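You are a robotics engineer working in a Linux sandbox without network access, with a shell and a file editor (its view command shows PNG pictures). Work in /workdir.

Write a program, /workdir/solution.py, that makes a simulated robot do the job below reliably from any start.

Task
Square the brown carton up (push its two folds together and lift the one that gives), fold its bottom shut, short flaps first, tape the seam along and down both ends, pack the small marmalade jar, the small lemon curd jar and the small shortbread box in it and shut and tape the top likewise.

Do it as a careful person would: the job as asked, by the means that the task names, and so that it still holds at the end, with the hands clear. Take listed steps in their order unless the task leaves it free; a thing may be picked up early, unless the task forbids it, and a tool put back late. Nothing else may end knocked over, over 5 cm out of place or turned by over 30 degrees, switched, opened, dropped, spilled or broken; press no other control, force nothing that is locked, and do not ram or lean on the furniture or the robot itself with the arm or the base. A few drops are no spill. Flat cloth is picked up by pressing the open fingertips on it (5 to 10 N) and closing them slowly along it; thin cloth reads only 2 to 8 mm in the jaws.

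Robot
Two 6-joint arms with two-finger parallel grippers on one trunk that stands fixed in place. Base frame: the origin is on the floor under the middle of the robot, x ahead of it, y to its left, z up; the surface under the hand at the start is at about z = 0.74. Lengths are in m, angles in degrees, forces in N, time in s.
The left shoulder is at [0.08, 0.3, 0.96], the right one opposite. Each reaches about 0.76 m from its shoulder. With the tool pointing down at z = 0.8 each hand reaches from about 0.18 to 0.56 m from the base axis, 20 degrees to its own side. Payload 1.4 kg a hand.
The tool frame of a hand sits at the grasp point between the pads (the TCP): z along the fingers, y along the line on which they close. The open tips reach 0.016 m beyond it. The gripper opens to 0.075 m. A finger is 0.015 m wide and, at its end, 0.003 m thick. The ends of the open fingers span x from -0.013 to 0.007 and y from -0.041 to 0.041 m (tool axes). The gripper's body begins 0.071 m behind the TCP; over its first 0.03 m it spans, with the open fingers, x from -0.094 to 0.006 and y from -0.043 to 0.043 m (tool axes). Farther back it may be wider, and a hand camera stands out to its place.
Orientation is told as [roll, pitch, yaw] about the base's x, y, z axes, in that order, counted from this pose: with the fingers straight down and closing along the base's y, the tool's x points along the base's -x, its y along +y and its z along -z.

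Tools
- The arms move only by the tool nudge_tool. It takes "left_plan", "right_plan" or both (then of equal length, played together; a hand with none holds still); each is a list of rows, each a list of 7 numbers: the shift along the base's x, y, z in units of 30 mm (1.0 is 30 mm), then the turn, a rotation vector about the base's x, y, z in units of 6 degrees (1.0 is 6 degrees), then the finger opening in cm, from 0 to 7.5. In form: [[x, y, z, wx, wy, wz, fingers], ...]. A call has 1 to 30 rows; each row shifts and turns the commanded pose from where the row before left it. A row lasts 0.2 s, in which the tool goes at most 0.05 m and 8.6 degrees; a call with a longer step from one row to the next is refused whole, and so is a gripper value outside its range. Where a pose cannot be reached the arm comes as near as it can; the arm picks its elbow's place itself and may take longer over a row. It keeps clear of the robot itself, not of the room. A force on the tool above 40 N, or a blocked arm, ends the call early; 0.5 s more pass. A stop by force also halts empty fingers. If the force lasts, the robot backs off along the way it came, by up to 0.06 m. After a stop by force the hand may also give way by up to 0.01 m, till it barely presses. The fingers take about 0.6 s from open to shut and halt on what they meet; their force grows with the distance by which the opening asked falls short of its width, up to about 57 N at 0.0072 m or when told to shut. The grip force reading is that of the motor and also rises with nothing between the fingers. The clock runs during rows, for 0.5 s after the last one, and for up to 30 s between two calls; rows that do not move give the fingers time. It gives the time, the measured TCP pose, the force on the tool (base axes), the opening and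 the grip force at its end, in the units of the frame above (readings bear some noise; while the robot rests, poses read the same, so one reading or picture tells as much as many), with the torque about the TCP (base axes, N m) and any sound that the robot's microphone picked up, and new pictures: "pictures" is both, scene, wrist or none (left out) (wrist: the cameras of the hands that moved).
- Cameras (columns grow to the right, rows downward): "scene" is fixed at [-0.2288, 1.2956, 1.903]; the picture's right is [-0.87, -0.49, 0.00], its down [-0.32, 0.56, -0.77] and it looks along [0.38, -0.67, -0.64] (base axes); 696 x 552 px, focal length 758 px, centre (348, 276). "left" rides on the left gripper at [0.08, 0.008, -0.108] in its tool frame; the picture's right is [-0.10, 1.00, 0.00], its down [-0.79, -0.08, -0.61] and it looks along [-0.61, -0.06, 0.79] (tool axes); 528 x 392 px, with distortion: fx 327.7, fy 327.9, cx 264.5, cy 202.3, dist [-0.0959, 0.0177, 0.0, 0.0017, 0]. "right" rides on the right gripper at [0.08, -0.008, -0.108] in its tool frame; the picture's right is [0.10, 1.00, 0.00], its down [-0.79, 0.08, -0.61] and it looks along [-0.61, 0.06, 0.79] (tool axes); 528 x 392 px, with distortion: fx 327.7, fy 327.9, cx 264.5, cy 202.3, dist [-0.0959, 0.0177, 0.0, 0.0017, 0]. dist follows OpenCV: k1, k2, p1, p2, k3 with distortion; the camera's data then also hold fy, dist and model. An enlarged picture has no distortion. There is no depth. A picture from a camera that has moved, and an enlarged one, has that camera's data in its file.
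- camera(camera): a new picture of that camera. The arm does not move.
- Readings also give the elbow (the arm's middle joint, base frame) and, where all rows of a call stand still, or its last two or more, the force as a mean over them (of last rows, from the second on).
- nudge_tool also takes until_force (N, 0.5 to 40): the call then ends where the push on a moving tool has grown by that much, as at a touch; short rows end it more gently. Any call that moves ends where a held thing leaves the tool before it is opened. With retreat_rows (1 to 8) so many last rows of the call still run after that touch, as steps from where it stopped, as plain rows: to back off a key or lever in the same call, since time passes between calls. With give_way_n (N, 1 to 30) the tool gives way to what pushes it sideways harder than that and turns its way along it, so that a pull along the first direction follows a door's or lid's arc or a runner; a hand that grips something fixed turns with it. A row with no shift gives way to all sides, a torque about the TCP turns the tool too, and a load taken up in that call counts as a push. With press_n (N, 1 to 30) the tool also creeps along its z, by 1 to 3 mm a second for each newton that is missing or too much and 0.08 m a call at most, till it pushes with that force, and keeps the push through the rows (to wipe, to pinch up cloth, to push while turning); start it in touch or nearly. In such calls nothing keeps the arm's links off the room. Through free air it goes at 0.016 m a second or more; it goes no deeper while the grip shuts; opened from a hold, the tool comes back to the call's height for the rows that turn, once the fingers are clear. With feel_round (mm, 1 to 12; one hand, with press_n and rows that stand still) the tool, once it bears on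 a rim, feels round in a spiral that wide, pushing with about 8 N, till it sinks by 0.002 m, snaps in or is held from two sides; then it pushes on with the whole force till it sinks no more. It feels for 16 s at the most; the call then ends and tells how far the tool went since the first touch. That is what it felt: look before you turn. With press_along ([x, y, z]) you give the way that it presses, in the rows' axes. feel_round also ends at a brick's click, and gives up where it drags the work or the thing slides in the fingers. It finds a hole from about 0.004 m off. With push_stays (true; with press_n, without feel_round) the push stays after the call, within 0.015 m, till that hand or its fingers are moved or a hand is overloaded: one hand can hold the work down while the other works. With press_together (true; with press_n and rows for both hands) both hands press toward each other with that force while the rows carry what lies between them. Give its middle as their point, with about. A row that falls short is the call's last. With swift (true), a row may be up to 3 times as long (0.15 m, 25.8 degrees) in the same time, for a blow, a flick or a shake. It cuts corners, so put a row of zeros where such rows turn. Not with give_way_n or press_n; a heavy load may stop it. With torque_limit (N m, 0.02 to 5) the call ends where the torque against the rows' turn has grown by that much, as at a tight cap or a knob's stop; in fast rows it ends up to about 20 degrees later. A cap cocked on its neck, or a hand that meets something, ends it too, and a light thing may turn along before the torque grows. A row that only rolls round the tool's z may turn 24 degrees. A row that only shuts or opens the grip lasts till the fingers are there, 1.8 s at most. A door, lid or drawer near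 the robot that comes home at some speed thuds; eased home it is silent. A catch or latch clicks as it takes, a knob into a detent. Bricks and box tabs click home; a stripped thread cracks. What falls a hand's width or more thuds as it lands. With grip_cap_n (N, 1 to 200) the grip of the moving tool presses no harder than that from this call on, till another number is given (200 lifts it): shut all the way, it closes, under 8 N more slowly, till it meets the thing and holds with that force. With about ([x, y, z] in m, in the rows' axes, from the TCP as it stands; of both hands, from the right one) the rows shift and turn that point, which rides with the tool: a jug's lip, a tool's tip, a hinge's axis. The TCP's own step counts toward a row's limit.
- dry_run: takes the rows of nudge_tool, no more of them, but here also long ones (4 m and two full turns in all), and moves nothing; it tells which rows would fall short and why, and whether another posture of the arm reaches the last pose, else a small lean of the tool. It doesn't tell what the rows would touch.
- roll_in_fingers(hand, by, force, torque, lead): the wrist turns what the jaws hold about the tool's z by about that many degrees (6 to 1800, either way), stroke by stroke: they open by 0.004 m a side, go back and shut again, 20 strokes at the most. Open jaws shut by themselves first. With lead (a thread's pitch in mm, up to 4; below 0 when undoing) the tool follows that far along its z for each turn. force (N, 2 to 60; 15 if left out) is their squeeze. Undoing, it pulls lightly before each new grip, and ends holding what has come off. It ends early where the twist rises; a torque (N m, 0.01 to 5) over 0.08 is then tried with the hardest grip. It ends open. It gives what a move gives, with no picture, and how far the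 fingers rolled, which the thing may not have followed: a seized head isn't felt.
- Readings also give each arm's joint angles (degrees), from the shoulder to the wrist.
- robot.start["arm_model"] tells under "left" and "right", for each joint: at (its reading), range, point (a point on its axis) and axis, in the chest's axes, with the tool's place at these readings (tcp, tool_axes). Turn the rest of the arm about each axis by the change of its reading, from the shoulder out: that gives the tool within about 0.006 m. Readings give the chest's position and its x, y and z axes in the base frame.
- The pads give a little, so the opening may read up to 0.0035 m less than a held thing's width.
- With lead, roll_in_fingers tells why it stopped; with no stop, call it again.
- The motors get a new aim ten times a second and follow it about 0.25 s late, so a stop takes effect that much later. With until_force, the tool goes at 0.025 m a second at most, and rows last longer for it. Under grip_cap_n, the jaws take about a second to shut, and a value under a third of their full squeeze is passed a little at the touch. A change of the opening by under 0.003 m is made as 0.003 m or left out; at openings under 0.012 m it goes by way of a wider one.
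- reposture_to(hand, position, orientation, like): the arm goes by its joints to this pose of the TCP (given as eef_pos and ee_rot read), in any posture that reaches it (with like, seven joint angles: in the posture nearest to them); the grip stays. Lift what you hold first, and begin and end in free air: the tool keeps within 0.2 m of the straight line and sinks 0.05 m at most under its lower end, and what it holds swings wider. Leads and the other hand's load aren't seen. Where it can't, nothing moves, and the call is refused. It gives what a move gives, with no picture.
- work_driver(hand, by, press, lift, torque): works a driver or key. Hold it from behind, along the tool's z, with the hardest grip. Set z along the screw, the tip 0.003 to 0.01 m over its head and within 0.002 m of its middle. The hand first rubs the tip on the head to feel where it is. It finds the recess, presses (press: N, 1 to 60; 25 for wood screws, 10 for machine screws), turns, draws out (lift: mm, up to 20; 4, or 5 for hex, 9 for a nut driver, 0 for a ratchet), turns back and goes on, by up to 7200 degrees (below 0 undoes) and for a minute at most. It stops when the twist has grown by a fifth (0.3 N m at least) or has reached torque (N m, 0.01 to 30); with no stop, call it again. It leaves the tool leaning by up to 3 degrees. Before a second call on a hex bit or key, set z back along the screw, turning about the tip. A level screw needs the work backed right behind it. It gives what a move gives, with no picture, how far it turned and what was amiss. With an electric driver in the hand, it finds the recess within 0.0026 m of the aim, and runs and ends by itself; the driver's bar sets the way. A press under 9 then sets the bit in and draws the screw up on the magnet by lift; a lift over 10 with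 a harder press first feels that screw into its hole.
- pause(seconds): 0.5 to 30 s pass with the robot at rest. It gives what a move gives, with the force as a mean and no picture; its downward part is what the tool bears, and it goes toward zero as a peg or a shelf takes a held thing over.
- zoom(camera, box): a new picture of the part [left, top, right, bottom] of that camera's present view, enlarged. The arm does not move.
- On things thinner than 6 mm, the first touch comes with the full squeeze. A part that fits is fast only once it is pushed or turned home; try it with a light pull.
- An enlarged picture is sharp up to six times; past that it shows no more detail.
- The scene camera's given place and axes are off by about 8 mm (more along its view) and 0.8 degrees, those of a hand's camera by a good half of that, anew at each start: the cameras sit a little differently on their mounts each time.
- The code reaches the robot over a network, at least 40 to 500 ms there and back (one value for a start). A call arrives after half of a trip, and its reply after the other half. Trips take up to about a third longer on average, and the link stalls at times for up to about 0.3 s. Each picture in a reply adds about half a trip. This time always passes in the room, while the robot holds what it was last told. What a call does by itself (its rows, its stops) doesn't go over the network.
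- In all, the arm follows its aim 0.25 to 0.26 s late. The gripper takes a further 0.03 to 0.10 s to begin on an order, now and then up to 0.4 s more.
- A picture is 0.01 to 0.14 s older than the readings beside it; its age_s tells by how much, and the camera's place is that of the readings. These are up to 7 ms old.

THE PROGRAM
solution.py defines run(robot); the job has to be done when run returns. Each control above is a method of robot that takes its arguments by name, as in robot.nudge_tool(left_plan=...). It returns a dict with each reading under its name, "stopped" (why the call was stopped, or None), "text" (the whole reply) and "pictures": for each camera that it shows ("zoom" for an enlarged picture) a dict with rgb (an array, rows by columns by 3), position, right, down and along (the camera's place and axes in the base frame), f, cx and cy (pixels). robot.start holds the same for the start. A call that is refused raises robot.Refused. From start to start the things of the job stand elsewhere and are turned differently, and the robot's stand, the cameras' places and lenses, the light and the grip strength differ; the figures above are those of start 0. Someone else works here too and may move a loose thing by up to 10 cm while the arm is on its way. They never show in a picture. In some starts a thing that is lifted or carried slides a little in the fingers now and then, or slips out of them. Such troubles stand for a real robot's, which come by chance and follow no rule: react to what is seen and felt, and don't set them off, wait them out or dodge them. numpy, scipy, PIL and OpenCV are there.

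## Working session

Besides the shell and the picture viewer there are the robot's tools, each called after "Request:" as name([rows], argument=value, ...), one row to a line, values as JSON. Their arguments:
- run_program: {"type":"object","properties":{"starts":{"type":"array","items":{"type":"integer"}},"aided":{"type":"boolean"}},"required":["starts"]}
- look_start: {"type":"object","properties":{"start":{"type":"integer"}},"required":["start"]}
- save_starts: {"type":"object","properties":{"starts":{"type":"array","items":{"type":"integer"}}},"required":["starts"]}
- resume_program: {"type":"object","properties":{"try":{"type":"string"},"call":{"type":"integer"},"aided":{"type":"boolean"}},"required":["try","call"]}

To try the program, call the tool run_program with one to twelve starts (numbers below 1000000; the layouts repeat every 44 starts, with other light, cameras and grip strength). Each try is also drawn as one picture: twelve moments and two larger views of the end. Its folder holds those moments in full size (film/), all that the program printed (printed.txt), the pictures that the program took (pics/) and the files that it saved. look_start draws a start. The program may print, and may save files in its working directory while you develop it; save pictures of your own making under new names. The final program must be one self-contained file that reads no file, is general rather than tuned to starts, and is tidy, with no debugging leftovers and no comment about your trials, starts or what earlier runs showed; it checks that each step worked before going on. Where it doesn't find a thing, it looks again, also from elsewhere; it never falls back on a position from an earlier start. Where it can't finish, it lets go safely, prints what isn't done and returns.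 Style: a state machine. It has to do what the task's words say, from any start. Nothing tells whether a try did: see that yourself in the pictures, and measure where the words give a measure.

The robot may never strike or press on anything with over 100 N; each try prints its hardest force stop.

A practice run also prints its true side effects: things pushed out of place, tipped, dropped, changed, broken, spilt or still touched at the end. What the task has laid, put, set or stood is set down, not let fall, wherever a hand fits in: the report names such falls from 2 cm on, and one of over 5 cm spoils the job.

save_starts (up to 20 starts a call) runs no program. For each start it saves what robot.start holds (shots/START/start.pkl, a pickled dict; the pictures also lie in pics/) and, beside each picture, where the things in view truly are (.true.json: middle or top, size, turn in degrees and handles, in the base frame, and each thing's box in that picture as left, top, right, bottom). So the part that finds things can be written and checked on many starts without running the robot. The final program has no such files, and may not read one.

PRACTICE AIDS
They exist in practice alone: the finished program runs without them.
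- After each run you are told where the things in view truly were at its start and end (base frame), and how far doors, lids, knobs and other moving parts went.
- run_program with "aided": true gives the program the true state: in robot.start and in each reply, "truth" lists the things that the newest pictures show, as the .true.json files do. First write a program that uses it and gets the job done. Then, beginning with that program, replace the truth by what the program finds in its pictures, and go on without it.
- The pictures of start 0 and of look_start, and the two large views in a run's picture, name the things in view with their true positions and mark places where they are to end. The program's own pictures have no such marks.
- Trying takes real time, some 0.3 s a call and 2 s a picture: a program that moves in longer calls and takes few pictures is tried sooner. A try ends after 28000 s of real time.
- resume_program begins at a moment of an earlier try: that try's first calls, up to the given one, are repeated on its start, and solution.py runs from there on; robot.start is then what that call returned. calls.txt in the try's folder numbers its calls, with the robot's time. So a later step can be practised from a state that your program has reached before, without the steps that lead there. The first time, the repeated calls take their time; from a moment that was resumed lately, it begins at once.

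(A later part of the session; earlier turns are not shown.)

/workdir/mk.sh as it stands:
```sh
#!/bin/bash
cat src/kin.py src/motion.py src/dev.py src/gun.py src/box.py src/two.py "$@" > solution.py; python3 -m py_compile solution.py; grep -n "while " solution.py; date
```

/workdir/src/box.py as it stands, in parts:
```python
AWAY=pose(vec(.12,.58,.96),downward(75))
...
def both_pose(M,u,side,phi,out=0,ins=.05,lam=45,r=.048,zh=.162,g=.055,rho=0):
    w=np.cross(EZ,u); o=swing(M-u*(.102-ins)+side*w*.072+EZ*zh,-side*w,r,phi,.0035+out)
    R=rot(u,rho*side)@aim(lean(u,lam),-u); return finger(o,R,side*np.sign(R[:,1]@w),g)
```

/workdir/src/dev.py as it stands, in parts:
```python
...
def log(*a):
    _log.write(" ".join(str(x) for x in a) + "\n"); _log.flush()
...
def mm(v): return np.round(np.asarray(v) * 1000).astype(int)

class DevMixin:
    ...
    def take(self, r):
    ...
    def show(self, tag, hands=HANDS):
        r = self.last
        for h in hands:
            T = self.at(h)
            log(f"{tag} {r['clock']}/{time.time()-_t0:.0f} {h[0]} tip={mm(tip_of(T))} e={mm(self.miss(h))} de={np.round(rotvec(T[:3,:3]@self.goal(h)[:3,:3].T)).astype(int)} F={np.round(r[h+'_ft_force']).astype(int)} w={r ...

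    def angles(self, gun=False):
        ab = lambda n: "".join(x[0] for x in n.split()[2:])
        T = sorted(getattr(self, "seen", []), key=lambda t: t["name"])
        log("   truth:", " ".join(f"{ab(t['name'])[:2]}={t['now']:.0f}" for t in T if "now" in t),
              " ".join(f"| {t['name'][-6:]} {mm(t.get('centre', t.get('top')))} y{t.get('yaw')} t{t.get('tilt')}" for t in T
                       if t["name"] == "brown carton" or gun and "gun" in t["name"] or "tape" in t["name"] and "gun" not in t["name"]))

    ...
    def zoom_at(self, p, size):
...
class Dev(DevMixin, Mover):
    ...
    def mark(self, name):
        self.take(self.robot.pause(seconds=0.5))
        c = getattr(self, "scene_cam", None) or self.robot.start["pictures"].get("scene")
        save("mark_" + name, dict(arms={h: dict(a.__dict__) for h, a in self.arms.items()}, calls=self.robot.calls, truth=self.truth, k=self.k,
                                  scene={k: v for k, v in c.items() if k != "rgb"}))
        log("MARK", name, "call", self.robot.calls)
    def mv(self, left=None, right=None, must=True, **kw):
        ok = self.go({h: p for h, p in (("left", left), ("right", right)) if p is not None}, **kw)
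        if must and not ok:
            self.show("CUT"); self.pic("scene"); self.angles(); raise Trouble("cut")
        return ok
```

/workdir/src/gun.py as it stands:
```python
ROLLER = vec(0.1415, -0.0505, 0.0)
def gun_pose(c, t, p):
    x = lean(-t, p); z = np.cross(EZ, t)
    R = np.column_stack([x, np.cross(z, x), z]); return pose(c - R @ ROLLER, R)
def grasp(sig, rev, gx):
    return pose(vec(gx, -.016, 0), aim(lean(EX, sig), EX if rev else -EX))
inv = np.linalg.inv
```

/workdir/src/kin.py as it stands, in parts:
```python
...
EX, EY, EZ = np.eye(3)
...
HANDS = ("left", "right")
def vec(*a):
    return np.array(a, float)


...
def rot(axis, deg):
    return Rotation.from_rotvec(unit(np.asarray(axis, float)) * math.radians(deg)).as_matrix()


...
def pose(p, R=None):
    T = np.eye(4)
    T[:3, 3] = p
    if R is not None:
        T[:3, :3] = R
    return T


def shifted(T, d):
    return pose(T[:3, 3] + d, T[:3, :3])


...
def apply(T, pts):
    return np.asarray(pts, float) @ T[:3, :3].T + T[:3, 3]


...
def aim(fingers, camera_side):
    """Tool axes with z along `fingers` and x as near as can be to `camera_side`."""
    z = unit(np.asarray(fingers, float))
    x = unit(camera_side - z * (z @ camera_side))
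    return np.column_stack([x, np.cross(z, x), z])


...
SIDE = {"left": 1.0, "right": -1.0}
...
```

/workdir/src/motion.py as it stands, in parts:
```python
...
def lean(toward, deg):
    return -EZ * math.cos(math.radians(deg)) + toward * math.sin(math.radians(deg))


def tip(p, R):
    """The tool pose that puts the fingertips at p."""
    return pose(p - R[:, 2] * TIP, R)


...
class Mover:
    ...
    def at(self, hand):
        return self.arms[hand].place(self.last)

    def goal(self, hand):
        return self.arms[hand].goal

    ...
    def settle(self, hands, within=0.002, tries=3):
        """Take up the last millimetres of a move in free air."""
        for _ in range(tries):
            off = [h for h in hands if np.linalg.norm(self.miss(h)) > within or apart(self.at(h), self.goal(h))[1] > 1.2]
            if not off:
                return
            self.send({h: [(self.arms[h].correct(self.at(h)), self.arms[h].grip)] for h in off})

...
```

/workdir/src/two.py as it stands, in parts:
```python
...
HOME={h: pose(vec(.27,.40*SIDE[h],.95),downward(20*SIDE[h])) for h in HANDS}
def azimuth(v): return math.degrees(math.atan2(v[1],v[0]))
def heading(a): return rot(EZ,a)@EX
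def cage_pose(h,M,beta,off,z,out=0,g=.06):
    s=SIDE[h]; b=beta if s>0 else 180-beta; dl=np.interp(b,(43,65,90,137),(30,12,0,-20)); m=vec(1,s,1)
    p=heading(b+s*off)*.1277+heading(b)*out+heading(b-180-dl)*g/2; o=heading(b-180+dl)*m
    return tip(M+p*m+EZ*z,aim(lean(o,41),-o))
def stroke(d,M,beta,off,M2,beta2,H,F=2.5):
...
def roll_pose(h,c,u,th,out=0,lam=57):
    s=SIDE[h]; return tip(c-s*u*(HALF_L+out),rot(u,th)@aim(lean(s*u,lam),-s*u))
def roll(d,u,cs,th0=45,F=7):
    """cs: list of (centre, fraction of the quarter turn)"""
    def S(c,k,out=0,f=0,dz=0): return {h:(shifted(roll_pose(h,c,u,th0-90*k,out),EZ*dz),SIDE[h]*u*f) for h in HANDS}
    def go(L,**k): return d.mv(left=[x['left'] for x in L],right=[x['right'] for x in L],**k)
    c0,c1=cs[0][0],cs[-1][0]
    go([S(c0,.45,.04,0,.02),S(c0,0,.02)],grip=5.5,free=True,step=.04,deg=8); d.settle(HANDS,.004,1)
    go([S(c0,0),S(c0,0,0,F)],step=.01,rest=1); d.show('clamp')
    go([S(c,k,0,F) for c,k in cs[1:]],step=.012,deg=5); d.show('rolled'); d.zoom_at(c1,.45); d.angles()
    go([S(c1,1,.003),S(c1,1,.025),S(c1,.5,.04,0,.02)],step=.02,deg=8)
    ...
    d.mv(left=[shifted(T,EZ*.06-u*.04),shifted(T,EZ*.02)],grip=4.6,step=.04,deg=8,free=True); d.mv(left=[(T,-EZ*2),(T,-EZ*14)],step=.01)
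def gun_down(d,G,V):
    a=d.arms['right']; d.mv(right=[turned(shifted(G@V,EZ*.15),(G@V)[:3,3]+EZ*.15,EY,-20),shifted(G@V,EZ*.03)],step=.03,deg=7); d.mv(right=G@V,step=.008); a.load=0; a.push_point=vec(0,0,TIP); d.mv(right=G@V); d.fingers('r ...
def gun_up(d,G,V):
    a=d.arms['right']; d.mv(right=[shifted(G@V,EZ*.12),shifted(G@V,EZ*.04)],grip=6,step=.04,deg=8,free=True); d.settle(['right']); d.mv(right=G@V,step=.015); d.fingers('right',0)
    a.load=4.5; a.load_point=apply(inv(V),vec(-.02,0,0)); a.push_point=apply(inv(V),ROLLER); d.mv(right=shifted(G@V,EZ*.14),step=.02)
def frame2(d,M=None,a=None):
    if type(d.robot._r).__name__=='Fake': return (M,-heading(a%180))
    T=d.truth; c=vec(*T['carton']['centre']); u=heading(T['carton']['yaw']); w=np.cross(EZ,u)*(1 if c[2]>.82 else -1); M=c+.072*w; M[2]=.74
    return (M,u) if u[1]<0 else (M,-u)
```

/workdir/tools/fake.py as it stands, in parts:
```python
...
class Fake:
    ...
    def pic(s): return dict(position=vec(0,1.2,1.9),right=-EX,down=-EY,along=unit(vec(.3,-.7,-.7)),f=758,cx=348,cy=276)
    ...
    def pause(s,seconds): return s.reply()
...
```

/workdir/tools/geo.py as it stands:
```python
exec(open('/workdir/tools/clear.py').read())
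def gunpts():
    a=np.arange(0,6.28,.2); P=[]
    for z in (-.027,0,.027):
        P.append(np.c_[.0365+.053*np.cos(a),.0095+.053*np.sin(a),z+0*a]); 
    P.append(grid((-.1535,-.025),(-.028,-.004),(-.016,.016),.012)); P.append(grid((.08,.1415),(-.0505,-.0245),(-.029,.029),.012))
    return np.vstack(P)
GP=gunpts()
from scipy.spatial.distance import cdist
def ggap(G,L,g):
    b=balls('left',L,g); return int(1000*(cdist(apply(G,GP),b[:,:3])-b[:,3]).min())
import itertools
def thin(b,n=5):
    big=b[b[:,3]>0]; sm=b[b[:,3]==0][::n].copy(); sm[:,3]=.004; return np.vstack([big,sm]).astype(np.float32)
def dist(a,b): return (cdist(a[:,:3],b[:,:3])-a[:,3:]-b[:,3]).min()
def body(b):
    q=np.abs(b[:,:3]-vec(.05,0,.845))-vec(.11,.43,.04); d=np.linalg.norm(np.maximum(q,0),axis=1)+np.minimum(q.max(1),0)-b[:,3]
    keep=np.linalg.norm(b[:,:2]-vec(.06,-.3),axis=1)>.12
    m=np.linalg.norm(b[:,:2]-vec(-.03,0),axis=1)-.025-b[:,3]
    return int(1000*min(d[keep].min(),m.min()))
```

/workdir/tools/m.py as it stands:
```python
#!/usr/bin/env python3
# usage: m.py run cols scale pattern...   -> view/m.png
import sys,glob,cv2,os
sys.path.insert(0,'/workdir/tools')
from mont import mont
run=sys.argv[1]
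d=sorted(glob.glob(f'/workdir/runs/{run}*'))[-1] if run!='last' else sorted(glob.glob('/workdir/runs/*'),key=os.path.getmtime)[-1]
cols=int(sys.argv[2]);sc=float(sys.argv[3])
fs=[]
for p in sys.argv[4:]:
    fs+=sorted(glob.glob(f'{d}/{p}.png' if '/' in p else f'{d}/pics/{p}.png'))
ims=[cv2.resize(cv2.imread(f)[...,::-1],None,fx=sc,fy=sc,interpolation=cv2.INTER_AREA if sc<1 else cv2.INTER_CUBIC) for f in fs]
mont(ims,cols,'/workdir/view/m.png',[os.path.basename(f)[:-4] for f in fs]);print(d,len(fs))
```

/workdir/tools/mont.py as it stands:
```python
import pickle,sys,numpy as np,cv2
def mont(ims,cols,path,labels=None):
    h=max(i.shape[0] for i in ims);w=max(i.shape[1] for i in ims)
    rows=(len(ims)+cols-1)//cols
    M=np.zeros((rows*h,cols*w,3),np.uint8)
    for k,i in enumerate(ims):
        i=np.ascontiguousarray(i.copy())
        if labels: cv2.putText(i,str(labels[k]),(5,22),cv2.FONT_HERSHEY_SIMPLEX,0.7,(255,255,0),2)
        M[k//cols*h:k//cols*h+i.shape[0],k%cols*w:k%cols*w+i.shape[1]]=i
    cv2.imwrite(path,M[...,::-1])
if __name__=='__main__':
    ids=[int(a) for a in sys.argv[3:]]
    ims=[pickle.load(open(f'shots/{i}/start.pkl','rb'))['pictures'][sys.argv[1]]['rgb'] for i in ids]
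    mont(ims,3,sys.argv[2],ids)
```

View /workdir/view/m.png

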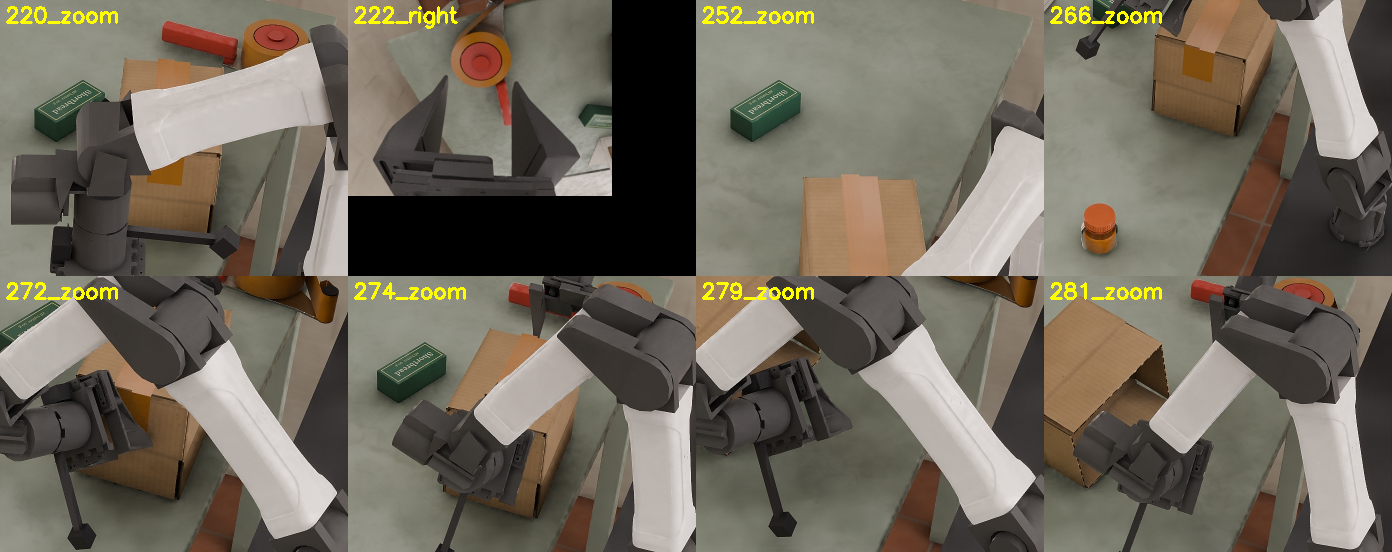

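```bash
cd /workdir && python3 - <<'E'
s=open('src/two.py').read()
a=s.index('def roll(d'); b=s.index('def gun_down')
new='''def roll(d,u,cs,th0=45,F=8):
    """cs: list of (centre, fraction of the quarter turn)"""
    def S(c,k,out=0,f=0,dz=0): return {h:(shifted(roll_pose(h,c,u,(th0-90*k)*(h=='left'),out),EZ*dz),SIDE[h]*u*f,6.0*(h=='left')) for h in HANDS}
    def go(L,**k): return d.mv(left=[x['left'] for x in L],right=[x['right'] for x in L],**k)
    c0,c1=cs[0][0],cs[-1][0]
    go([S(c0,.45,.04,0,.02),S(c0,0,.02)],free=True,step=.04,deg=8); d.settle(HANDS,.004,1)
    go([S(c0,0),S(c0,0,0,F)],step=.01,rest=1); d.show('clamp')
    go([S(c,k,0,F) for c,k in cs[1:3]],step=.012,deg=5); d.show('lifted'); d.zoom_at(c1,.45); d.angles()
    go([S(c,k,0,F) for c,k in cs[3:]],step=.012,deg=5); d.show('rolled'); d.zoom_at(c1,.45); d.angles()
    go([S(c1,1,.003),S(c1,1,.025),S(c1,.5,.04,0,.02)],step=.02,deg=8)
def strip(d,M,u,H,V):
    t=-u; w=np.cross(EZ,u); B=np.c_[t,w,EZ]; L=d.goal('left')
    def look(tag):
        d.show(tag); G=d.at('right')@inv(V); r=(apply(G,ROLLER)-M)@B; log('   roller',mm(r),'p',round(math.degrees(math.asin(-G[:3,0]@t)))); return r
    P=lambda s,z,p,f=0*EZ: (gun_pose(M+t*s+EZ*(H+z-.007),t,p)@V,f)
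    brace=lambda f: (L,-EZ*14-t*f)
    d.mv(right=P(-.14,-.049,5)); d.settle(['right']); F=6
    d.mv(right=[P(-.116,-.049,5),P(-.112,-.049,5,t*F)],left=[brace(0),brace(F*.7)],step=.006,rest=1); s0=look('touch')[0]; n=d.last['text'].count('rip,')
    for k in range(3):
        d.mv(right=P(s0,-.02,7,t*F),left=brace(F*.7),step=.006); look('up')
        if 'heard' in d.last['text']: break
        F+=2; d.mv(right=P(s0,-.049,5,t*F),left=brace(F*.7),step=.006); look('down')
    d.mv(right=P(s0,-.002,9,t*F),step=.006); s1=look('edge')[0]
    d.mv(right=[P(s0,.006,12,t*3),P(s0+.004,.016,15,t*1),P(s0+.017,.016,20),P(s0+.019,.012,20,-EZ*6)],left=[brace(2),brace(0)],step=.006); look('over')
    d.mv(right=[P(s0+.05,.012,30,t*1-EZ*6)],step=.006); look('-60')
    d.mv(left=[L,shifted(L,EZ*.03+t*.03),shifted(L,EZ*.08+t*.16),AWAY],step=.04,deg=8)
    d.mv(right=[P(0,.012,40,-EZ*6),P(.09,.012,45,-EZ*6)],step=.008); look('end')
    d.mv(right=[P(.115,.012,45,-EZ*2),P(.116,-.035,45)],step=.008); look('drop')
    for p in (25,10,-5):
        d.mv(right=[P(.121,-.035,p)]); look(p)
        if 'snap' in d.last['text']: break
    d.mv(right=[P(.15,0,15),P(.15,.07,15),P(-.1,.09,15),P(-.25,.06,5)],step=.04,deg=8)
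def hold(d,M,u,H):
    T=both_pose(M,u,1,90,r=.05,g=.046,ins=.04,lam=52,zh=H-.002)
    d.mv(left=[shifted(T,EZ*.06-u*.04),shifted(T,EZ*.02)],grip=4.6,step=.04,deg=8,free=True); d.mv(left=[(T,-EZ*2),(T,-EZ*14)],step=.01)
'''
s=s[:a]+new+s[b:]
open('src/two.py','w').write(s)
E
cat > exp/s3.py <<'E'
def run(robot):
    d=Dev(robot,('056','round')); H=.164; M,u=frame2(d,vec(.38,-.036,.74),107); G=pose(vec(.356,-.404,.769),rot(EZ,179))
    def look(): d.zoom_at(M+EZ*.12,.5); d.angles(1)
    V=grasp(0,1,-.045); d.k['V']=V
    gun_up(d,G,V); hold(d,M,u,H); t=-u
    d.mv(right=gun_pose(M-t*.22+EZ*(H+.04),t,5)@V,step=.035,deg=7); d.mark('near')
    strip(d,M,u,H,V); look(); gun_down(d,G,V); d.mv(left=AWAY,right=HOME['right'],step=.045,deg=8); look(); d.mark('two')
    M,u=frame2(d,M,110); a=azimuth(-u); stroke(d,M,a-45,9.6,vec(.35,0,.74),44,H); look(); M,u=frame2(d,vec(.35,0,.74),90); w=np.cross(EZ,u); d.mark('straight')
    roll(d,u,[(M+EZ*.118,0),(M+EZ*.14,.1),(M+EZ*.148,.35),(M+EZ*.135,.65),(M+EZ*.095,.92),(M+EZ*.072,1)]); look(); d.mark('side')
    if type(robot).__name__!='Fake':
        c=d.truth['carton']; log(c); assert c['tilt']<5 or c['tilt']>175; M=vec(c['centre'][0],c['centre'][1],.74)
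    roll(d,u,[(M+EZ*.074,0),(M+EZ*.095,.1),(M+EZ*.10,.4),(M+EZ*.09,.75),(M+EZ*.065,.95),(M+EZ*.046,1)]); look(); d.mark('upright')
E
./mk.sh exp/s3.py && python3 tools/fake.py
```

```text
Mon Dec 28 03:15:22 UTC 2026
t=52 {'l': 21} gap 9 body 82 z 107 strip:554 run:579 
end t 121
```

Request:
resume_program(try="056_start17", call=179, aided=true)

```text
start 17: the program crashed; ended at 413 s after 58 calls; force stops 0; side effects: gr carton back bottom is still touched; picture: runs/057_start17/film.png
truly, at the start (base frame, m): brown carton middle [0.421, 0.073, 0.742], turned -95.0 degrees; small marmalade jar middle [0.397, 0.376, 0.771], turned 36.0 degrees; brown carton inside top [0.382, 0.076, 0.813], turned -95.0 degrees; small lemon curd jar middle [0.524, 0.442, 0.771], turned 104.0 degrees; small shortbread box middle [0.574, -0.13, 0.76], turned 68.0 degrees; brown carton back bottom flap middle [0.329, -0.06, 0.751], turned to 0.0 degrees (shut 90.0, open 0.0); brown carton left bottom flap middle [0.346, 0.109, 0.748], turned to 0.0 degrees (shut 90.0, open 0.0); brown carton back wall middle [0.41, -0.067, 0.751], turned to 178.0 degrees (shut 90.0, open 0.0); brown carton front bottom flap middle [0.34, 0.079, 0.742], turned to 0.0 degrees (shut 90.0, open 0.0); brown carton left wall middle [0.424, 0.103, 0.748], turned to 2.0 degrees (shut 90.0, open 0.0); brown carton back top flap middle [0.491, -0.073, 0.751], turned to 0.0 degrees (shut 90.0, open 0.0); brown carton left top flap middle [0.501, 0.097, 0.748], turned to 0.0 degrees (shut 90.0, open 0.0); brown carton front top flap middle [0.502, 0.066, 0.742], turned to 0.0 degrees (shut 90.0, open 0.0); red tape gun middle [0.532, -0.289, 0.769], turned 3.0 degrees
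truly, at the end (base frame, m): brown carton middle [0.405, -0.007, 0.86], turned 75.0 degrees; small marmalade jar middle [0.397, 0.376, 0.771], turned 36.0 degrees; small lemon curd jar middle [0.524, 0.442, 0.771], turned 104.0 degrees; small shortbread box middle [0.574, -0.13, 0.76], turned 68.0 degrees; brown carton right bottom flap middle [0.353, 0.079, 0.899], turned to 89.8 degrees (shut 90.0, open 0.0); brown carton right wall middle [0.362, 0.112, 0.856], turned to 88.3 degrees (shut 90.0, open 0.0); brown carton left wall middle [0.31, -0.085, 0.864], turned to 88.3 degrees (shut 90.0, open 0.0); brown carton left top flap middle [0.31, -0.088, 0.787], turned to 0.0 degrees (shut 90.0, open 0.0); brown carton front bottom flap middle [0.371, 0.004, 0.906], turned to 90.0 degrees (shut 90.0, open 0.0); brown carton back bottom flap middle [0.302, 0.026, 0.905], turned to 90.2 degrees (shut 90.0, open 0.0); brown carton left bottom flap middle [0.321, -0.049, 0.904], turned to 89.8 degrees (shut 90.0, open 0.0); brown carton right top flap middle [0.361, 0.108, 0.779], turned to 1.3 degrees (shut 90.0, open 0.0); brown carton back wall middle [0.267, 0.033, 0.86], turned to 91.7 degrees (shut 90.0, open 0.0); brown carton front top flap middle [0.402, -0.01, 0.779], turned to 4.1 degrees (shut 90.0, open 0.0); brown carton back top flap middle [0.27, 0.029, 0.779], turned to 5.4 degrees (shut 90.0, open 0.0); red tape gun middle [0.36, -0.412, 0.769], turned 178.0 degrees
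truly, parts that move: brown carton back bottom flap turns from 90 (shut) to 0 (open) degrees: 0 at the start, 0 to 90.3 on the way, 90.2 at the end; brown carton left bottom flap turns from 90 (shut) to 0 (open) degrees: 0 at the start, 0 to 89.9 on the way, 89.8 at the end; brown carton back wall turns from 90 (shut) to 0 (open) degrees: 178 at the start, 91.7 to 178 on the way, 91.7 at the end; brown carton front bottom flap turns from 90 (shut) to 0 (open) degrees: 0 at the start, 0 to 90.3 on the way, 90 at the end; brown carton left wall turns from 90 (shut) to 0 (open) degrees: 2 at the start, 2 to 88.3 on the way, 88.3 at the end; brown carton back top flap turns from 90 (shut) to 0 (open) degrees: 0 at the start, -0.1 to 6.3 on the way, 5.4 at the end; brown carton left top flap turns from 90 (shut) to 0 (open) degrees: 0 at the start, 0 to 0 on the way, 0 at the end; brown carton front top flap turns from 90 (shut) to 0 (open) degrees: 0 at the start, 0 to 5.4 on the way, 4.1 at the end
Traceback (most recent call last):
  File "solution.py", line 583, in run
    c=d.truth['carton']; log(c); assert c['tilt']<5 or c['tilt']>175; M=vec(c['centre'][0],c['centre'][1],.74)
                                        ^^^^^^^^^^^^^^^^^^^^^^^^^^^^
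AssertionError
```

```bash
cd /workdir && ./L | cut -c1-200; python3 tools/m.py last 4 0.5 '*_zoom'
```

```text
MARK near call 190
touch 324.0/126 l tip=[361  21 900] e=[ 2 -2 -6] de=[0 0 1] F=[-1  1 13] w=45.6
touch 324.0/126 r tip=[ 431 -148 1048] e=[-2  8 11] de=[ 4 -2  2] F=[ -5 -10  -4] w=21.8
   roller [-94   8 120] p 2
up 326.1/131 l tip=[361  20 900] e=[ 2 -2 -6] de=[0 0 1] F=[-2  2 12] w=45.6
up 326.1/131 r tip=[ 425 -126 1070] e=[-1  6  3] de=[3 0 2] F=[  5  -6 -13] w=21.8
   roller [-81   4 141] p 5
down 328.0/136 l tip=[361  17 900] e=[ 1 -5 -6] de=[0 0 1] F=[-1  2 12] w=45.6
down 328.0/136 r tip=[ 424 -114 1062] e=[-5 25 26] de=[ 7 -2  5] F=[-1 -3  3] w=21.8
   roller [-51  14 136] p -1
up 329.9/140 l tip=[361  17 900] e=[ 1 -5 -6] de=[0 0 1] F=[-2  3 11] w=45.6
up 329.9/140 r tip=[ 420 -110 1077] e=[-7 22 11] de=[7 0 5] F=[  4  -4 -12] w=21.8
   roller [-51   5 150] p 0
down 332.0/145 l tip=[360  15 900] e=[ 1 -8 -5] de=[-1  0  0] F=[ 0  2 12] w=45.6
down 332.0/145 r tip=[ 418 -101 1067] e=[-10  37  30] de=[10 -2  8] F=[ 0 -1  2] w=21.8
   roller [-26  12 142] p -5
up 333.9/150 l tip=[360  15 900] e=[ 1 -8 -5] de=[-1  0  0] F=[-1  1 12] w=45.6
up 333.9/150 r tip=[ 414  -98 1085] e=[-12  34  19] de=[10  0  8] F=[  4  -4 -12] w=21.8
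   roller [-27   4 160] p -3
down 335.7/155 l tip=[360  14 901] e=[ 1 -9 -5] de=[-1  0  0] F=[-1  2 10] w=45.6
down 335.7/155 r tip=[ 414  -93 1071] e=[-14  46  35] de=[12 -2 11] F=[ 0 -1  3] w=21.8
   roller [-11  11 149] p -7
edge 338.2/161 l tip=[360  13 901] e=[ 1 -9 -5] de=[-1  0  0] F=[-1  1 11] w=45.6
edge 338.2/161 r tip=[ 400  -68 1116] e=[-24  58  31] de=[16  0 13] F=[  2   0 -11] w=21.8
   roller [ 16   1 193] p -7
over 341.5/169 l tip=[360  18 898] e=[ 1 -5 -7] de=[0 0 1] F=[ 3 -3 13] w=45.6
over 341.5/169 r tip=[ 411  -77 1074] e=[  3  -4 -22] de=[-2  3  0] F=[ 2 -1 -1] w=21.8
   roller [-82  -8 148] p 21
-60 344.6/176 l tip=[360  18 898] e=[ 1 -4 -7] de=[0 0 1] F=[ 5 -2 13] w=45.6
-60 344.6/176 r tip=[ 387  -10 1062] e=[ -3   3 -26] de=[1 4 1] F=[-2 -8 -5] w=21.8
   roller [-34 -11 142] p 28
end 358.2/201 l tip=[118 578 945] e=[-2 -2  1] de=[0 1 0] F=[-2 -9 -3] w=45.6
end 358.2/201 r tip=[ 342  154 1051] e=[  4  -4 -14] de=[ 3  2 -1] F=[ -2 -12  -5] w=21.8
   roller [ 95  -2 149] p 41
drop 360.9/208 l tip=[118 578 945] e=[-2 -2  1] de=[0 1 0] F=[-2 -8 -4] w=45.6
drop 360.9/208 r tip=[ 336  178 1036] e=[ 6 -4 18] de=[ 4 -1 -1] F=[2 0 1] w=21.8
   roller [120   6 133] p 42
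25 362.6/211 l tip=[118 578 945] e=[-2 -2  1] de=[0 1 0] F=[-2 -9 -3] w=45.6
25 362.6/211 r tip=[ 350  131 1051] e=[4 1 5] de=[ 1  0 -1] F=[ 2 11 -6] w=21.8
   roller [125   6 126] p 24
10 364.1/214 l tip=[118 578 945] e=[-2 -2  1] de=[0 1 0] F=[-1 -8 -3] w=45.6
10 364.1/214 r tip=[ 364   83 1063] e=[ 4  1 11] de=[ 2 -1 -1] F=[ 2  9 -4] w=21.8
   roller [126   9 133] p 8
-5 365.4/216 l tip=[118 579 945] e=[-2 -1  1] de=[0 1 0] F=[-2 -8 -4] w=45.6
-5 365.4/216 r tip=[ 378   37 1054] e=[3 2 9] de=[ 1 -1 -1] F=[ 2  9 -3] w=21.8
   roller [123   8 131] p -5
   truth: bb=90 bw=92 fb=90 rt=1 rw=88 | carton [350 238 856] y120.0 t90 | pe gun [ 468 -317 1102] y-93.0 t88
   truth: bb=90 bw=92 fb=90 rt=1 rw=88 | carton [350 238 856] y120.0 t90 | pe gun [ 360 -412  769] y178.0 t0
MARK two call 221
clamp 390.1/256 l tip=[289 303 862] e=[ 0  2 -2] de=[1 3 4] F=[5 5 0] w=59.5
clamp 390.1/256 r tip=[292 103 869] e=[6 0 5] de=[ 1  0 -1] F=[-3 -9 -1] w=59.8
turned 393.2/262 l tip=[397  97 866] e=[0 2 2] de=[ 0 -1  0] F=[-8  6 -1] w=59.5
turned 393.2/262 r tip=[315 -93 869] e=[13 -3  5] de=[-1 -2 -2] F=[ 4  2 -1] w=59.8
   truth: bb=90 bt=-0 bw=92 fb=90 ft=0 lt=0 lw=88 rb=90 rt=1 rw=88 | carton [433  -4 856] y92.0 t90 | pe gun [ 360 -412  769] y178.0 t0
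MARK straight call 227
clamp 402.2/277 l tip=[368  97 869] e=[11 -1 11] de=[-1 -4  1] F=[-4 12 -1] w=59.5
clamp 402.2/277 r tip=[ 361 -113  851] e=[-4 -2 -7] de=[-1  1 -1] F=[  8 -11  -2] w=0.0
lifted 404.5/282 l tip=[356  95 890] e=[-1 -3  2] de=[-1 -1 -1] F=[-9  7  0] w=59.8
lifted 404.5/282 r tip=[ 370 -111  886] e=[ 6  0 -2] de=[-1 -1  0] F=[  1 -10  -6] w=0.0
   truth: bb=90 bt=-0 bw=92 fb=90 ft=0 lt=0 lw=88 rb=90 rt=1 rw=88 | carton [441   1 856] y100.0 t90
rolled 408.0/291 l tip=[435  72 905] e=[ 77 -26  93] de=[-22 -18   8] F=[ 2  2 20] w=59.2
rolled 408.0/291 r tip=[ 349 -104  811] e=[-15   6  -1] de=[0 3 1] F=[-2 -6  5] w=0.0
   truth: bb=90 bt=0 bw=92 fb=90 ft=5 lt=0 lw=88 rb=90 rt=1 rw=88 | carton [437 -26 855] y73.0 t83
   truth: bb=90 bt=6 bw=92 fb=90 ft=4 lt=0 lw=88 rb=90 rt=1 rw=88 | carton [405  -7 860] y75.0 t90 | pe gun [ 360 -412  769] y178.0 t0
MARK side call 237
{'name': 'brown carton', 'centre': [0.405, -0.007, 0.86], 'size': [0.2, 0.091, 0.004], 'yaw': 75.0, 'tilt': 90, 'foot_top_z': [0.811, 0.909]}
/workdir/runs/057_start17 6
```

View /workdir/view/m.png

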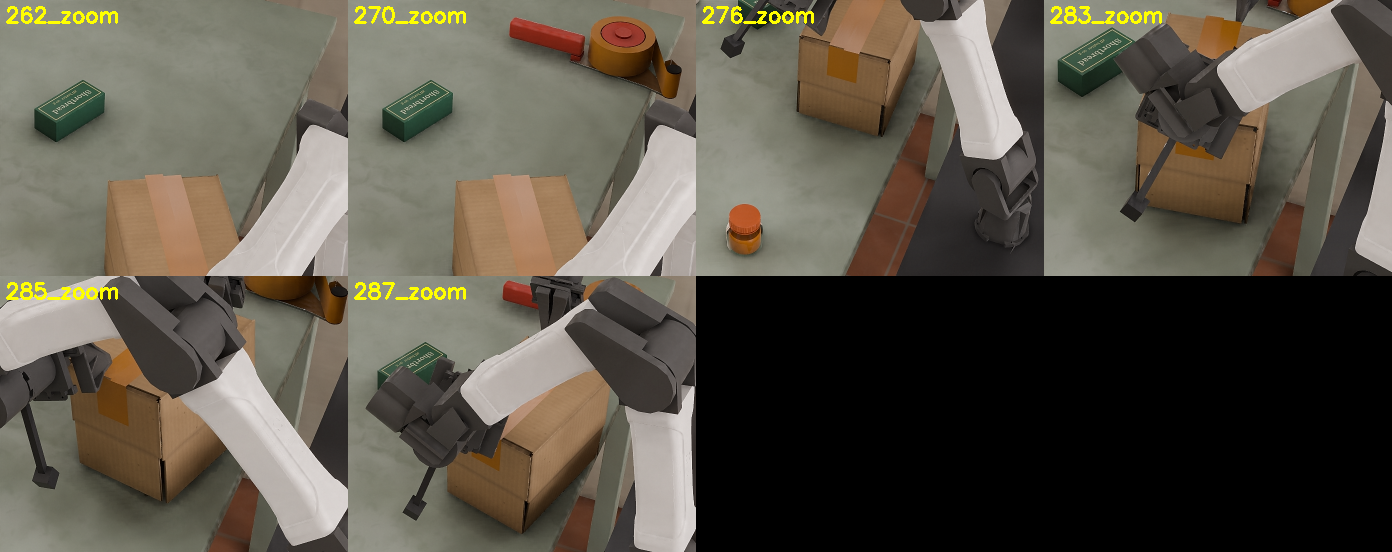

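```bash
cd /workdir && ls runs/057_start17/film runs/057_start17/; ls runs/056_start17/film
```

```text
runs/057_start17/:
calls.txt
film
film.png
log.txt
mark_near.pkl
mark_side.pkl
mark_straight.pkl
mark_two.pkl
pics
printed.txt
solution.py

runs/057_start17/film:
00_254s.png
01_270s.png
02_285s.png
03_285s.png
04_301s.png
05_318s.png
06_336s.png
07_358s.png
08_378s.png
09_378s.png
10_399s.png
11_413s.png
00_254s.png
01_270s.png
02_285s.png
03_285s.png
04_295s.png
05_311s.png
06_331s.png
07_349s.png
08_368s.png
09_368s.png
10_392s.png
11_412s.png
```

```bash
cd /workdir && python3 - <<'E'
import cv2,numpy as np
fs=['056_start17/film/05_311s','057_start17/film/05_318s','056_start17/film/06_331s','057_start17/film/06_336s']
ims=[cv2.imread(f'runs/{f}.png') for f in fs]; print(ims[0].shape)
h,w=ims[0].shape[:2]
ims=[cv2.resize(i,(690,int(690*h/w))) for i in ims]
cv2.imwrite('view/m.png',np.vstack([np.hstack(ims[:2]),np.hstack(ims[2:])]))
E
```

```text
(400, 640, 3)
```

View /workdir/view/m.png

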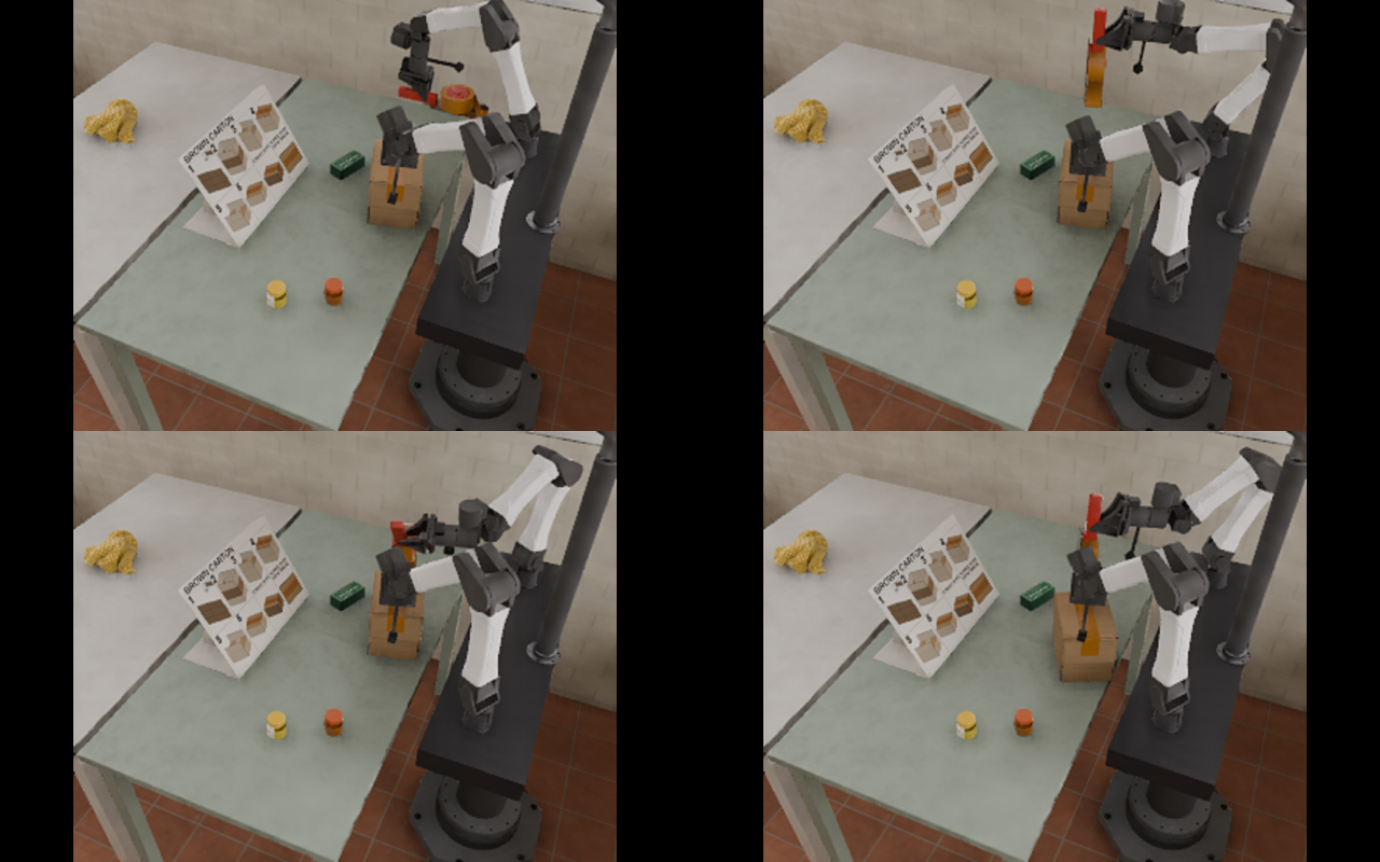

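```bash
cd /workdir && cat > exp/f1.py <<'E'
def run(robot):
    d=Dev(robot,('056','round')); H=.164; M,u=frame2(d,vec(.38,-.036,.74),107); w=np.cross(EZ,u)
    def look(tag): d.show(tag); d.zoom_at(M+EZ*.12,.5); d.angles()
    def go(L,**k): return d.mv(left=[x['left'] for x in L],right=[x['right'] for x in L],**k)
    # holder test
    hold(d,M,u,H); look('hold')
    P=lambda out,f: (roll_pose('right',M+EZ*.115,u,0,out),-u*f)
    d.mv(right=[shifted(P(.04,0)[0],EZ*.04),P(.02,0)],grip=0,free=True); d.mv(right=P(0,0),step=.01)
    for f in (3,6,9): d.mv(right=P(0,f),rest=3); look(f'push{f}')
    d.mv(right=P(.03,0)); G=d.goal('left'); d.mv(left=[G,shifted(G,EZ*.03-u*.03),shifted(G,EZ*.04-u*.1)]); look('free'); M,u=frame2(d,M,107)
    for lam,F in ((57,8),(57,18),(75,10)):
        S=lambda z,out=0,f=0: {h:(roll_pose(h,M+EZ*z,u,0,out,lam),SIDE[h]*u*f,0) for h in HANDS}
        go([S(.13,.03),S(.125,.02)],free=True); go([S(.125),S(.125,0,F)],step=.01,rest=1); look(f'clamp{lam},{F}')
        go([S(.155,0,F)],step=.012); look('up'); go([S(.125,0,F),S(.125,.02)],step=.012); look('down'); M,u=frame2(d,M,107)
E
./mk.sh exp/f1.py && python3 tools/fake.py
```

```text
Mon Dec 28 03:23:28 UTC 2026
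t=12 {'r': 0} gap 196 body 119 z 98 run:580 row 25/28 r q=[   1   39   79   86   37 -118]
t=19 {'r': 0} gap 179 body 161 z 106 run:582 row 2/3 r q=[   2   41   85   77   39 -117]
t=23 {'l': 30, 'r': 0} gap 222 body 103 z 117 run:585 row 2/4 r q=[   2   38   83   79   39 -117]
t=28 {'l': 30, 'r': 2} gap 139 body 105 z 109 run:586 row 5/6 r q=[   3   39   85   76   38 -115]
t=30 {'l': 30, 'r': 0} gap 223 body 102 z 121 run:585 row 0/2 r q=[   2   39   83   80   39 -117]
t=36 {'l': 30, 'r': 2} gap 88 body 105 z 105 run:586 row 8/9 r q=[   3   39   85   76   38 -115]
t=38 {'l': 17, 'r': 0} gap 238 body 92 z 60 run:585 row 4/5 r q=[  -1   53   75   87   25 -118]
t=40 {'l': 20, 'r': 0} gap 157 body 92 z 62 run:585 row 2/7 r q=[   2   50   79   87   22 -118]
t=41 {'l': 23, 'r': 0} gap 161 body 109 z 75 run:586 row 2/3 r q=[   4   47   77   87   20 -118]
t=43 {'l': 17, 'r': 0} gap 163 body 86 z 51 run:586 row 5/7 r q=[  -1   54   75   87   26 -118]
end t 43
```

Request:
resume_program(try="056_start17", call=179, aided=true)

```text
start 17: the program ran to its end; ended at 344 s after 35 calls; force stops 0; side effects: none; picture: runs/058_start17/film.png
truly, at the start (base frame, m): brown carton middle [0.421, 0.073, 0.742], turned -95.0 degrees; small marmalade jar middle [0.397, 0.376, 0.771], turned 36.0 degrees; brown carton inside top [0.382, 0.076, 0.813], turned -95.0 degrees; small lemon curd jar middle [0.524, 0.442, 0.771], turned 104.0 degrees; small shortbread box middle [0.574, -0.13, 0.76], turned 68.0 degrees; brown carton back bottom flap middle [0.329, -0.06, 0.751], turned to 0.0 degrees (shut 90.0, open 0.0); brown carton left bottom flap middle [0.346, 0.109, 0.748], turned to 0.0 degrees (shut 90.0, open 0.0); brown carton back wall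 middle [0.41, -0.067, 0.751], turned to 178.0 degrees (shut 90.0, open 0.0); brown carton front bottom flap middle [0.34, 0.079, 0.742], turned to 0.0 degrees (shut 90.0, open 0.0); brown carton left wall middle [0.424, 0.103, 0.748], turned to 2.0 degrees (shut 90.0, open 0.0); brown carton back top flap middle [0.491, -0.073, 0.751], turned to 0.0 degrees (shut 90.0, open 0.0); brown carton left top flap middle [0.501, 0.097, 0.748], turned to 0.0 degrees (shut 90.0, open 0.0); brown carton front top flap middle [0.502, 0.066, 0.742], turned to 0.0 degrees (shut 90.0, open 0.0); red tape gun middle [0.532, -0.289, 0.769], turned 3.0 degrees
truly, at the end (base frame, m): brown carton middle [0.477, -0.018, 0.856], turned 114.0 degrees; small marmalade jar middle [0.397, 0.376, 0.771], turned 36.0 degrees; brown carton inside top [0.411, -0.047, 0.896], turned 114.0 degrees; small lemon curd jar middle [0.524, 0.442, 0.771], turned 104.0 degrees; small shortbread box middle [0.574, -0.13, 0.76], turned 68.0 degrees; brown carton right wall middle [0.369, 0.048, 0.856], turned to 88.3 degrees (shut 90.0, open 0.0); brown carton left wall middle [0.451, -0.139, 0.856], turned to 88.3 degrees (shut 90.0, open 0.0); brown carton right bottom flap middle [0.383, 0.015, 0.898], turned to 89.8 degrees (shut 90.0, open 0.0); brown carton left top flap middle [0.451, -0.139, 0.779], turned to 0.0 degrees (shut 90.0, open 0.0); brown carton left bottom flap middle [0.437, -0.106, 0.898], turned to 89.8 degrees (shut 90.0, open 0.0); brown carton right top flap middle [0.369, 0.048, 0.779], turned to -0.0 degrees (shut 90.0, open 0.0); brown carton front bottom flap middle [0.444, -0.033, 0.902], turned to 90.1 degrees (shut 90.0, open 0.0); brown carton back bottom flap middle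 [0.376, -0.058, 0.902], turned to 90.1 degrees (shut 90.0, open 0.0); brown carton back wall middle [0.344, -0.073, 0.856], turned to 91.7 degrees (shut 90.0, open 0.0); brown carton front top flap middle [0.476, -0.019, 0.775], turned to 0.5 degrees (shut 90.0, open 0.0); brown carton back top flap middle [0.344, -0.072, 0.775], turned to 1.0 degrees (shut 90.0, open 0.0)
truly, parts that move: brown carton back bottom flap turns from 90 (shut) to 0 (open) degrees: 0 at the start, 0 to 90.2 on the way, 90.1 at the end; brown carton left bottom flap turns from 90 (shut) to 0 (open) degrees: 0 at the start, 0 to 89.8 on the way, 89.8 at the end; brown carton back wall turns from 90 (shut) to 0 (open) degrees: 178 at the start, 91.7 to 178 on the way, 91.7 at the end; brown carton front bottom flap turns from 90 (shut) to 0 (open) degrees: 0 at the start, 0 to 90.2 on the way, 90.1 at the end; brown carton left wall turns from 90 (shut) to 0 (open) degrees: 2 at the start, 2 to 88.3 on the way, 88.3 at the end; brown carton back top flap turns from 90 (shut) to 0 (open) degrees: 0 at the start, -0.6 to 1.2 on the way, 1 at the end; brown carton left top flap turns from 90 (shut) to 0 (open) degrees: 0 at the start, 0 to 0 on the way, 0 at the end; brown carton front top flap turns from 90 (shut) to 0 (open) degrees: 0 at the start, 0 to 0.6 on the way, 0.5 at the end
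```

```bash
cd /workdir && ./L | cut -c1-200
```

```text
hold 302.8/13 l tip=[358  27 898] e=[-2  4 -7] de=[1 1 1] F=[ 0  0 16] w=45.6
hold 302.8/13 r tip=[ 271 -402  934] e=[ 1 -2  0] de=[0 0 0] F=[-6  4 -3] w=59.8
   truth: bb=90 bt=-0 bw=92 fb=90 ft=0 lt=0 rb=90 rt=-0 rw=88 | carton [449 -15 856] y107.0 t90
push3 312.0/36 l tip=[358  26 898] e=[-1  3 -7] de=[1 1 1] F=[ 1  1 15] w=45.6
push3 312.0/36 r tip=[ 412 -130  853] e=[ 1  6 -2] de=[1 0 0] F=[11 -5 -2] w=0.0
   truth: bb=90 bt=-0 bw=92 fb=90 ft=0 lt=0 rb=90 rt=-0 rw=88 | carton [449 -15 856] y107.0 t90
push6 313.8/43 l tip=[358  26 898] e=[-1  3 -7] de=[1 1 1] F=[ 2  0 15] w=45.6
push6 313.8/43 r tip=[ 411 -129  853] e=[ 1  6 -2] de=[1 0 0] F=[11 -6 -1] w=0.0
   truth: bb=90 bt=-0 bw=92 fb=90 ft=0 lt=0 rb=90 rt=-0 rw=88 | carton [449 -15 856] y107.0 t90
push9 315.5/49 l tip=[358  26 898] e=[-1  3 -7] de=[1 1 1] F=[ 1  0 15] w=45.6
push9 315.5/49 r tip=[ 410 -122  857] e=[ 0 13  2] de=[3 0 0] F=[ 5 -7 -2] w=0.0
   truth: bb=90 bt=-0 bw=92 fb=90 ft=0 lt=0 rb=90 rt=-0 rw=88 | carton [453   0 856] y112.0 t90
free 319.7/60 l tip=[335 118 949] e=[4 0 4] de=[ 0 -2  0] F=[ 6 -3  2] w=45.6
free 319.7/60 r tip=[ 423 -167  856] e=[ 4 -3  1] de=[ 0 -1  0] F=[-10   3   0] w=0.0
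   truth: bb=90 bt=-0 bw=92 fb=90 ft=0 lt=0 rb=90 rt=-0 rw=88 | carton [453   0 856] y112.0 t90
clamp57,8 323.6/68 l tip=[350  69 866] e=[3 0 1] de=[ 0 -1  1] F=[-10  12   0] w=0.0
clamp57,8 323.6/68 r tip=[ 426 -126  860] e=[ 1 -3 -5] de=[ 0  1 -1] F=[15 -9 -1] w=0.0
   truth: bb=90 bt=-0 bw=92 fb=90 ft=0 lt=0 rb=90 rt=-0 rw=88 | carton [456 -10 857] y112.0 t90
up 325.1/73 l tip=[350  70 898] e=[3 0 3] de=[ 0 -1  1] F=[-2  7 -7] w=0.0
up 325.1/73 r tip=[ 429 -124  889] e=[ 4 -1 -6] de=[ 0  0 -1] F=[ 2 -8 -5] w=0.0
   truth: bb=90 bt=-0 bw=92 fb=90 ft=0 lt=0 rb=90 rt=-0 rw=88 | carton [455  -5 861] y113.0 t90
down 327.5/80 l tip=[342  90 867] e=[2 2 2] de=[ 0 -1 -1] F=[ 4 -4  0] w=0.0
down 327.5/80 r tip=[ 432 -144  869] e=[ 0 -2  4] de=[ 0  1 -2] F=[-12   3  -1] w=0.0
   truth: bb=90 bt=-1 bw=92 fb=90 ft=1 lt=0 rb=90 rt=-0 rw=88 | carton [461  -8 856] y110.0 t90
clamp57,18 331.6/90 l tip=[363  65 867] e=[5 0 2] de=[ 0 -1  1] F=[-12  19   0] w=0.0
clamp57,18 331.6/90 r tip=[ 428 -130  861] e=[-1  1 -4] de=[ 0  1 -1] F=[ 12 -17  -2] w=0.0
   truth: bb=90 bt=-1 bw=92 fb=90 ft=0 lt=0 rb=90 rt=-0 rw=88 | carton [466 -17 857] y109.0 t90
up 333.1/95 l tip=[366  64 900] e=[ 8 -1  5] de=[-1 -2  1] F=[-6 17 -7] w=0.0
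up 333.1/95 r tip=[ 434 -129  888] e=[ 5  2 -7] de=[ 0  0 -1] F=[  6 -16  -6] w=0.0
   truth: bb=90 bt=-1 bw=92 fb=90 ft=0 lt=0 rb=90 rt=-0 rw=88 | carton [466 -14 862] y110.0 t90
down 335.9/105 l tip=[349  84 864] e=[-2  1 -1] de=[ 0  0 -2] F=[ 6 -4 -3] w=0.0
down 335.9/105 r tip=[ 436 -150  871] e=[ 0 -1  6] de=[ 0  0 -1] F=[-12   2   0] w=0.0
   truth: bb=90 bt=1 bw=92 fb=90 ft=0 lt=0 rb=90 rt=-0 rw=88 | carton [467 -21 856] y106.0 t90
clamp75,10 340.1/116 l tip=[369  54 869] e=[ 0 -5  4] de=[-1 -1  0] F=[-9 11  4] w=0.0
clamp75,10 340.1/116 r tip=[ 441 -140  846] e=[ 14   1 -19] de=[-4  8 -6] F=[  9 -10  -2] w=0.0
   truth: bb=90 bt=1 bw=92 fb=90 ft=0 lt=0 rb=90 rt=-0 rw=88 | carton [473 -29 857] y107.0 t90
up 341.7/121 l tip=[370  51 906] e=[ 1 -8 11] de=[-1 -3 -1] F=[-4  6 -6] w=0.0
up 341.7/121 r tip=[ 453 -136  865] e=[ 27   5 -30] de=[-4  4 -6] F=[ 1 -6 -6] w=0.0
   truth: bb=90 bt=1 bw=92 fb=90 ft=0 lt=0 rb=90 rt=-0 rw=88 | carton [479 -17 874] y113.0 t90
down 344.0/128 l tip=[362  79 861] e=[-1  1 -4] de=[ 1 -1 -1] F=[ 5 -4 -7] w=0.0
down 344.0/128 r tip=[ 463 -168  844] e=[ 31  -8 -21] de=[-6  5 -8] F=[-12   6   1] w=0.0
   truth: bb=90 bt=1 bw=92 fb=90 ft=0 lt=0 rb=90 rt=-0 rw=88 | carton [477 -18 856] y114.0 t90
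```

```bash
cd /workdir && cat > exp/f2.py <<'E'
def fresh(robot):
    d=Dev(robot); c=d.truth['carton']; u=heading(c['yaw']); w=np.cross(EZ,u); C=vec(*c['centre'][:2],.74)+u*.12
    def look(tag): d.show(tag,['right']); d.pic('right'); d.angles()
    for lam,g,F in ((0,0,8),(0,5,8),(40,0,8),(0,0,20)):
        T=tip(C+EZ*.012,aim(lean(-u,lam),-w if lam==0 else u))
        d.mv(right=[shifted(T,EZ*.04),shifted(T,EZ*.015)],grip=g,free=True); d.mv(right=[T,(T,-EZ*F)],step=.01); look(f'press{lam},{g},{F}')
        d.mv(right=(shifted(T,u*.04),-EZ*F+u*F*.3),step=.008); look('drag'); d.mv(right=(T,-EZ*F-u*F*.3),step=.008); look('back'); d.mv(right=shifted(T,EZ*.03))
def run(robot):
    if type(robot).__name__!='Fake' and robot.start['clock']<1: return fresh(robot)
    d=Dev(robot,('056','round')); H=.164; M,u=frame2(d,vec(.38,-.036,.74),107); w=np.cross(EZ,u)
    def look(tag): d.show(tag); d.zoom_at(M+EZ*.12,.5); d.angles()
    def go(L,**k): return d.mv(left=[x['left'] for x in L],right=[x['right'] for x in L],**k)
    def watch():
        for i in range(3): d.zoom_at(M+EZ*.12,.5); d.angles(); d.take(d.robot.pause(seconds=1.0))
    a=azimuth(-u); beta=a-45; off=9.6
    S=lambda z,out=0,f=0: {h:(cage_pose(h,M,beta,off,z,out),-heading(beta+off)*SIDE[h]*f) for h in HANDS}
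    go([S(.19,.02),S(.124,.016)],grip=6,free=True,step=.04,deg=8); go([S(.124),S(.124,0,8)],step=.01,rest=1); look('cage')
    go([S(.155,0,8)],step=.015); d.show('up'); watch(); go([S(.124,0,8),S(.124,.016),S(.19,.02)],step=.015)
    stroke(d,M,beta,off,vec(.35,0,.74),44,H); look('straight'); M,u=frame2(d,vec(.35,0,.74),90)
    for lam,F,g in ((68,10,0),(68,10,4),(57,10,4)):
        S=lambda z,out=0,f=0: {h:(roll_pose(h,M+EZ*z,u,0,out,lam),SIDE[h]*u*f,g) for h in HANDS}
        go([S(.16,.04),S(.125,.02)],free=True); go([S(.125),S(.125,0,F)],step=.01,rest=1); look(f'clamp{lam},{F},{g}')
        go([S(.155,0,F)],step=.015); d.show('up'); watch(); go([S(.125,0,F),S(.125,.02)],step=.012); look('down'); M,u=frame2(d,M,90)
E
./mk.sh exp/f2.py && python3 tools/fake.py
```

```text
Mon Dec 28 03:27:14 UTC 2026
end t 38
```

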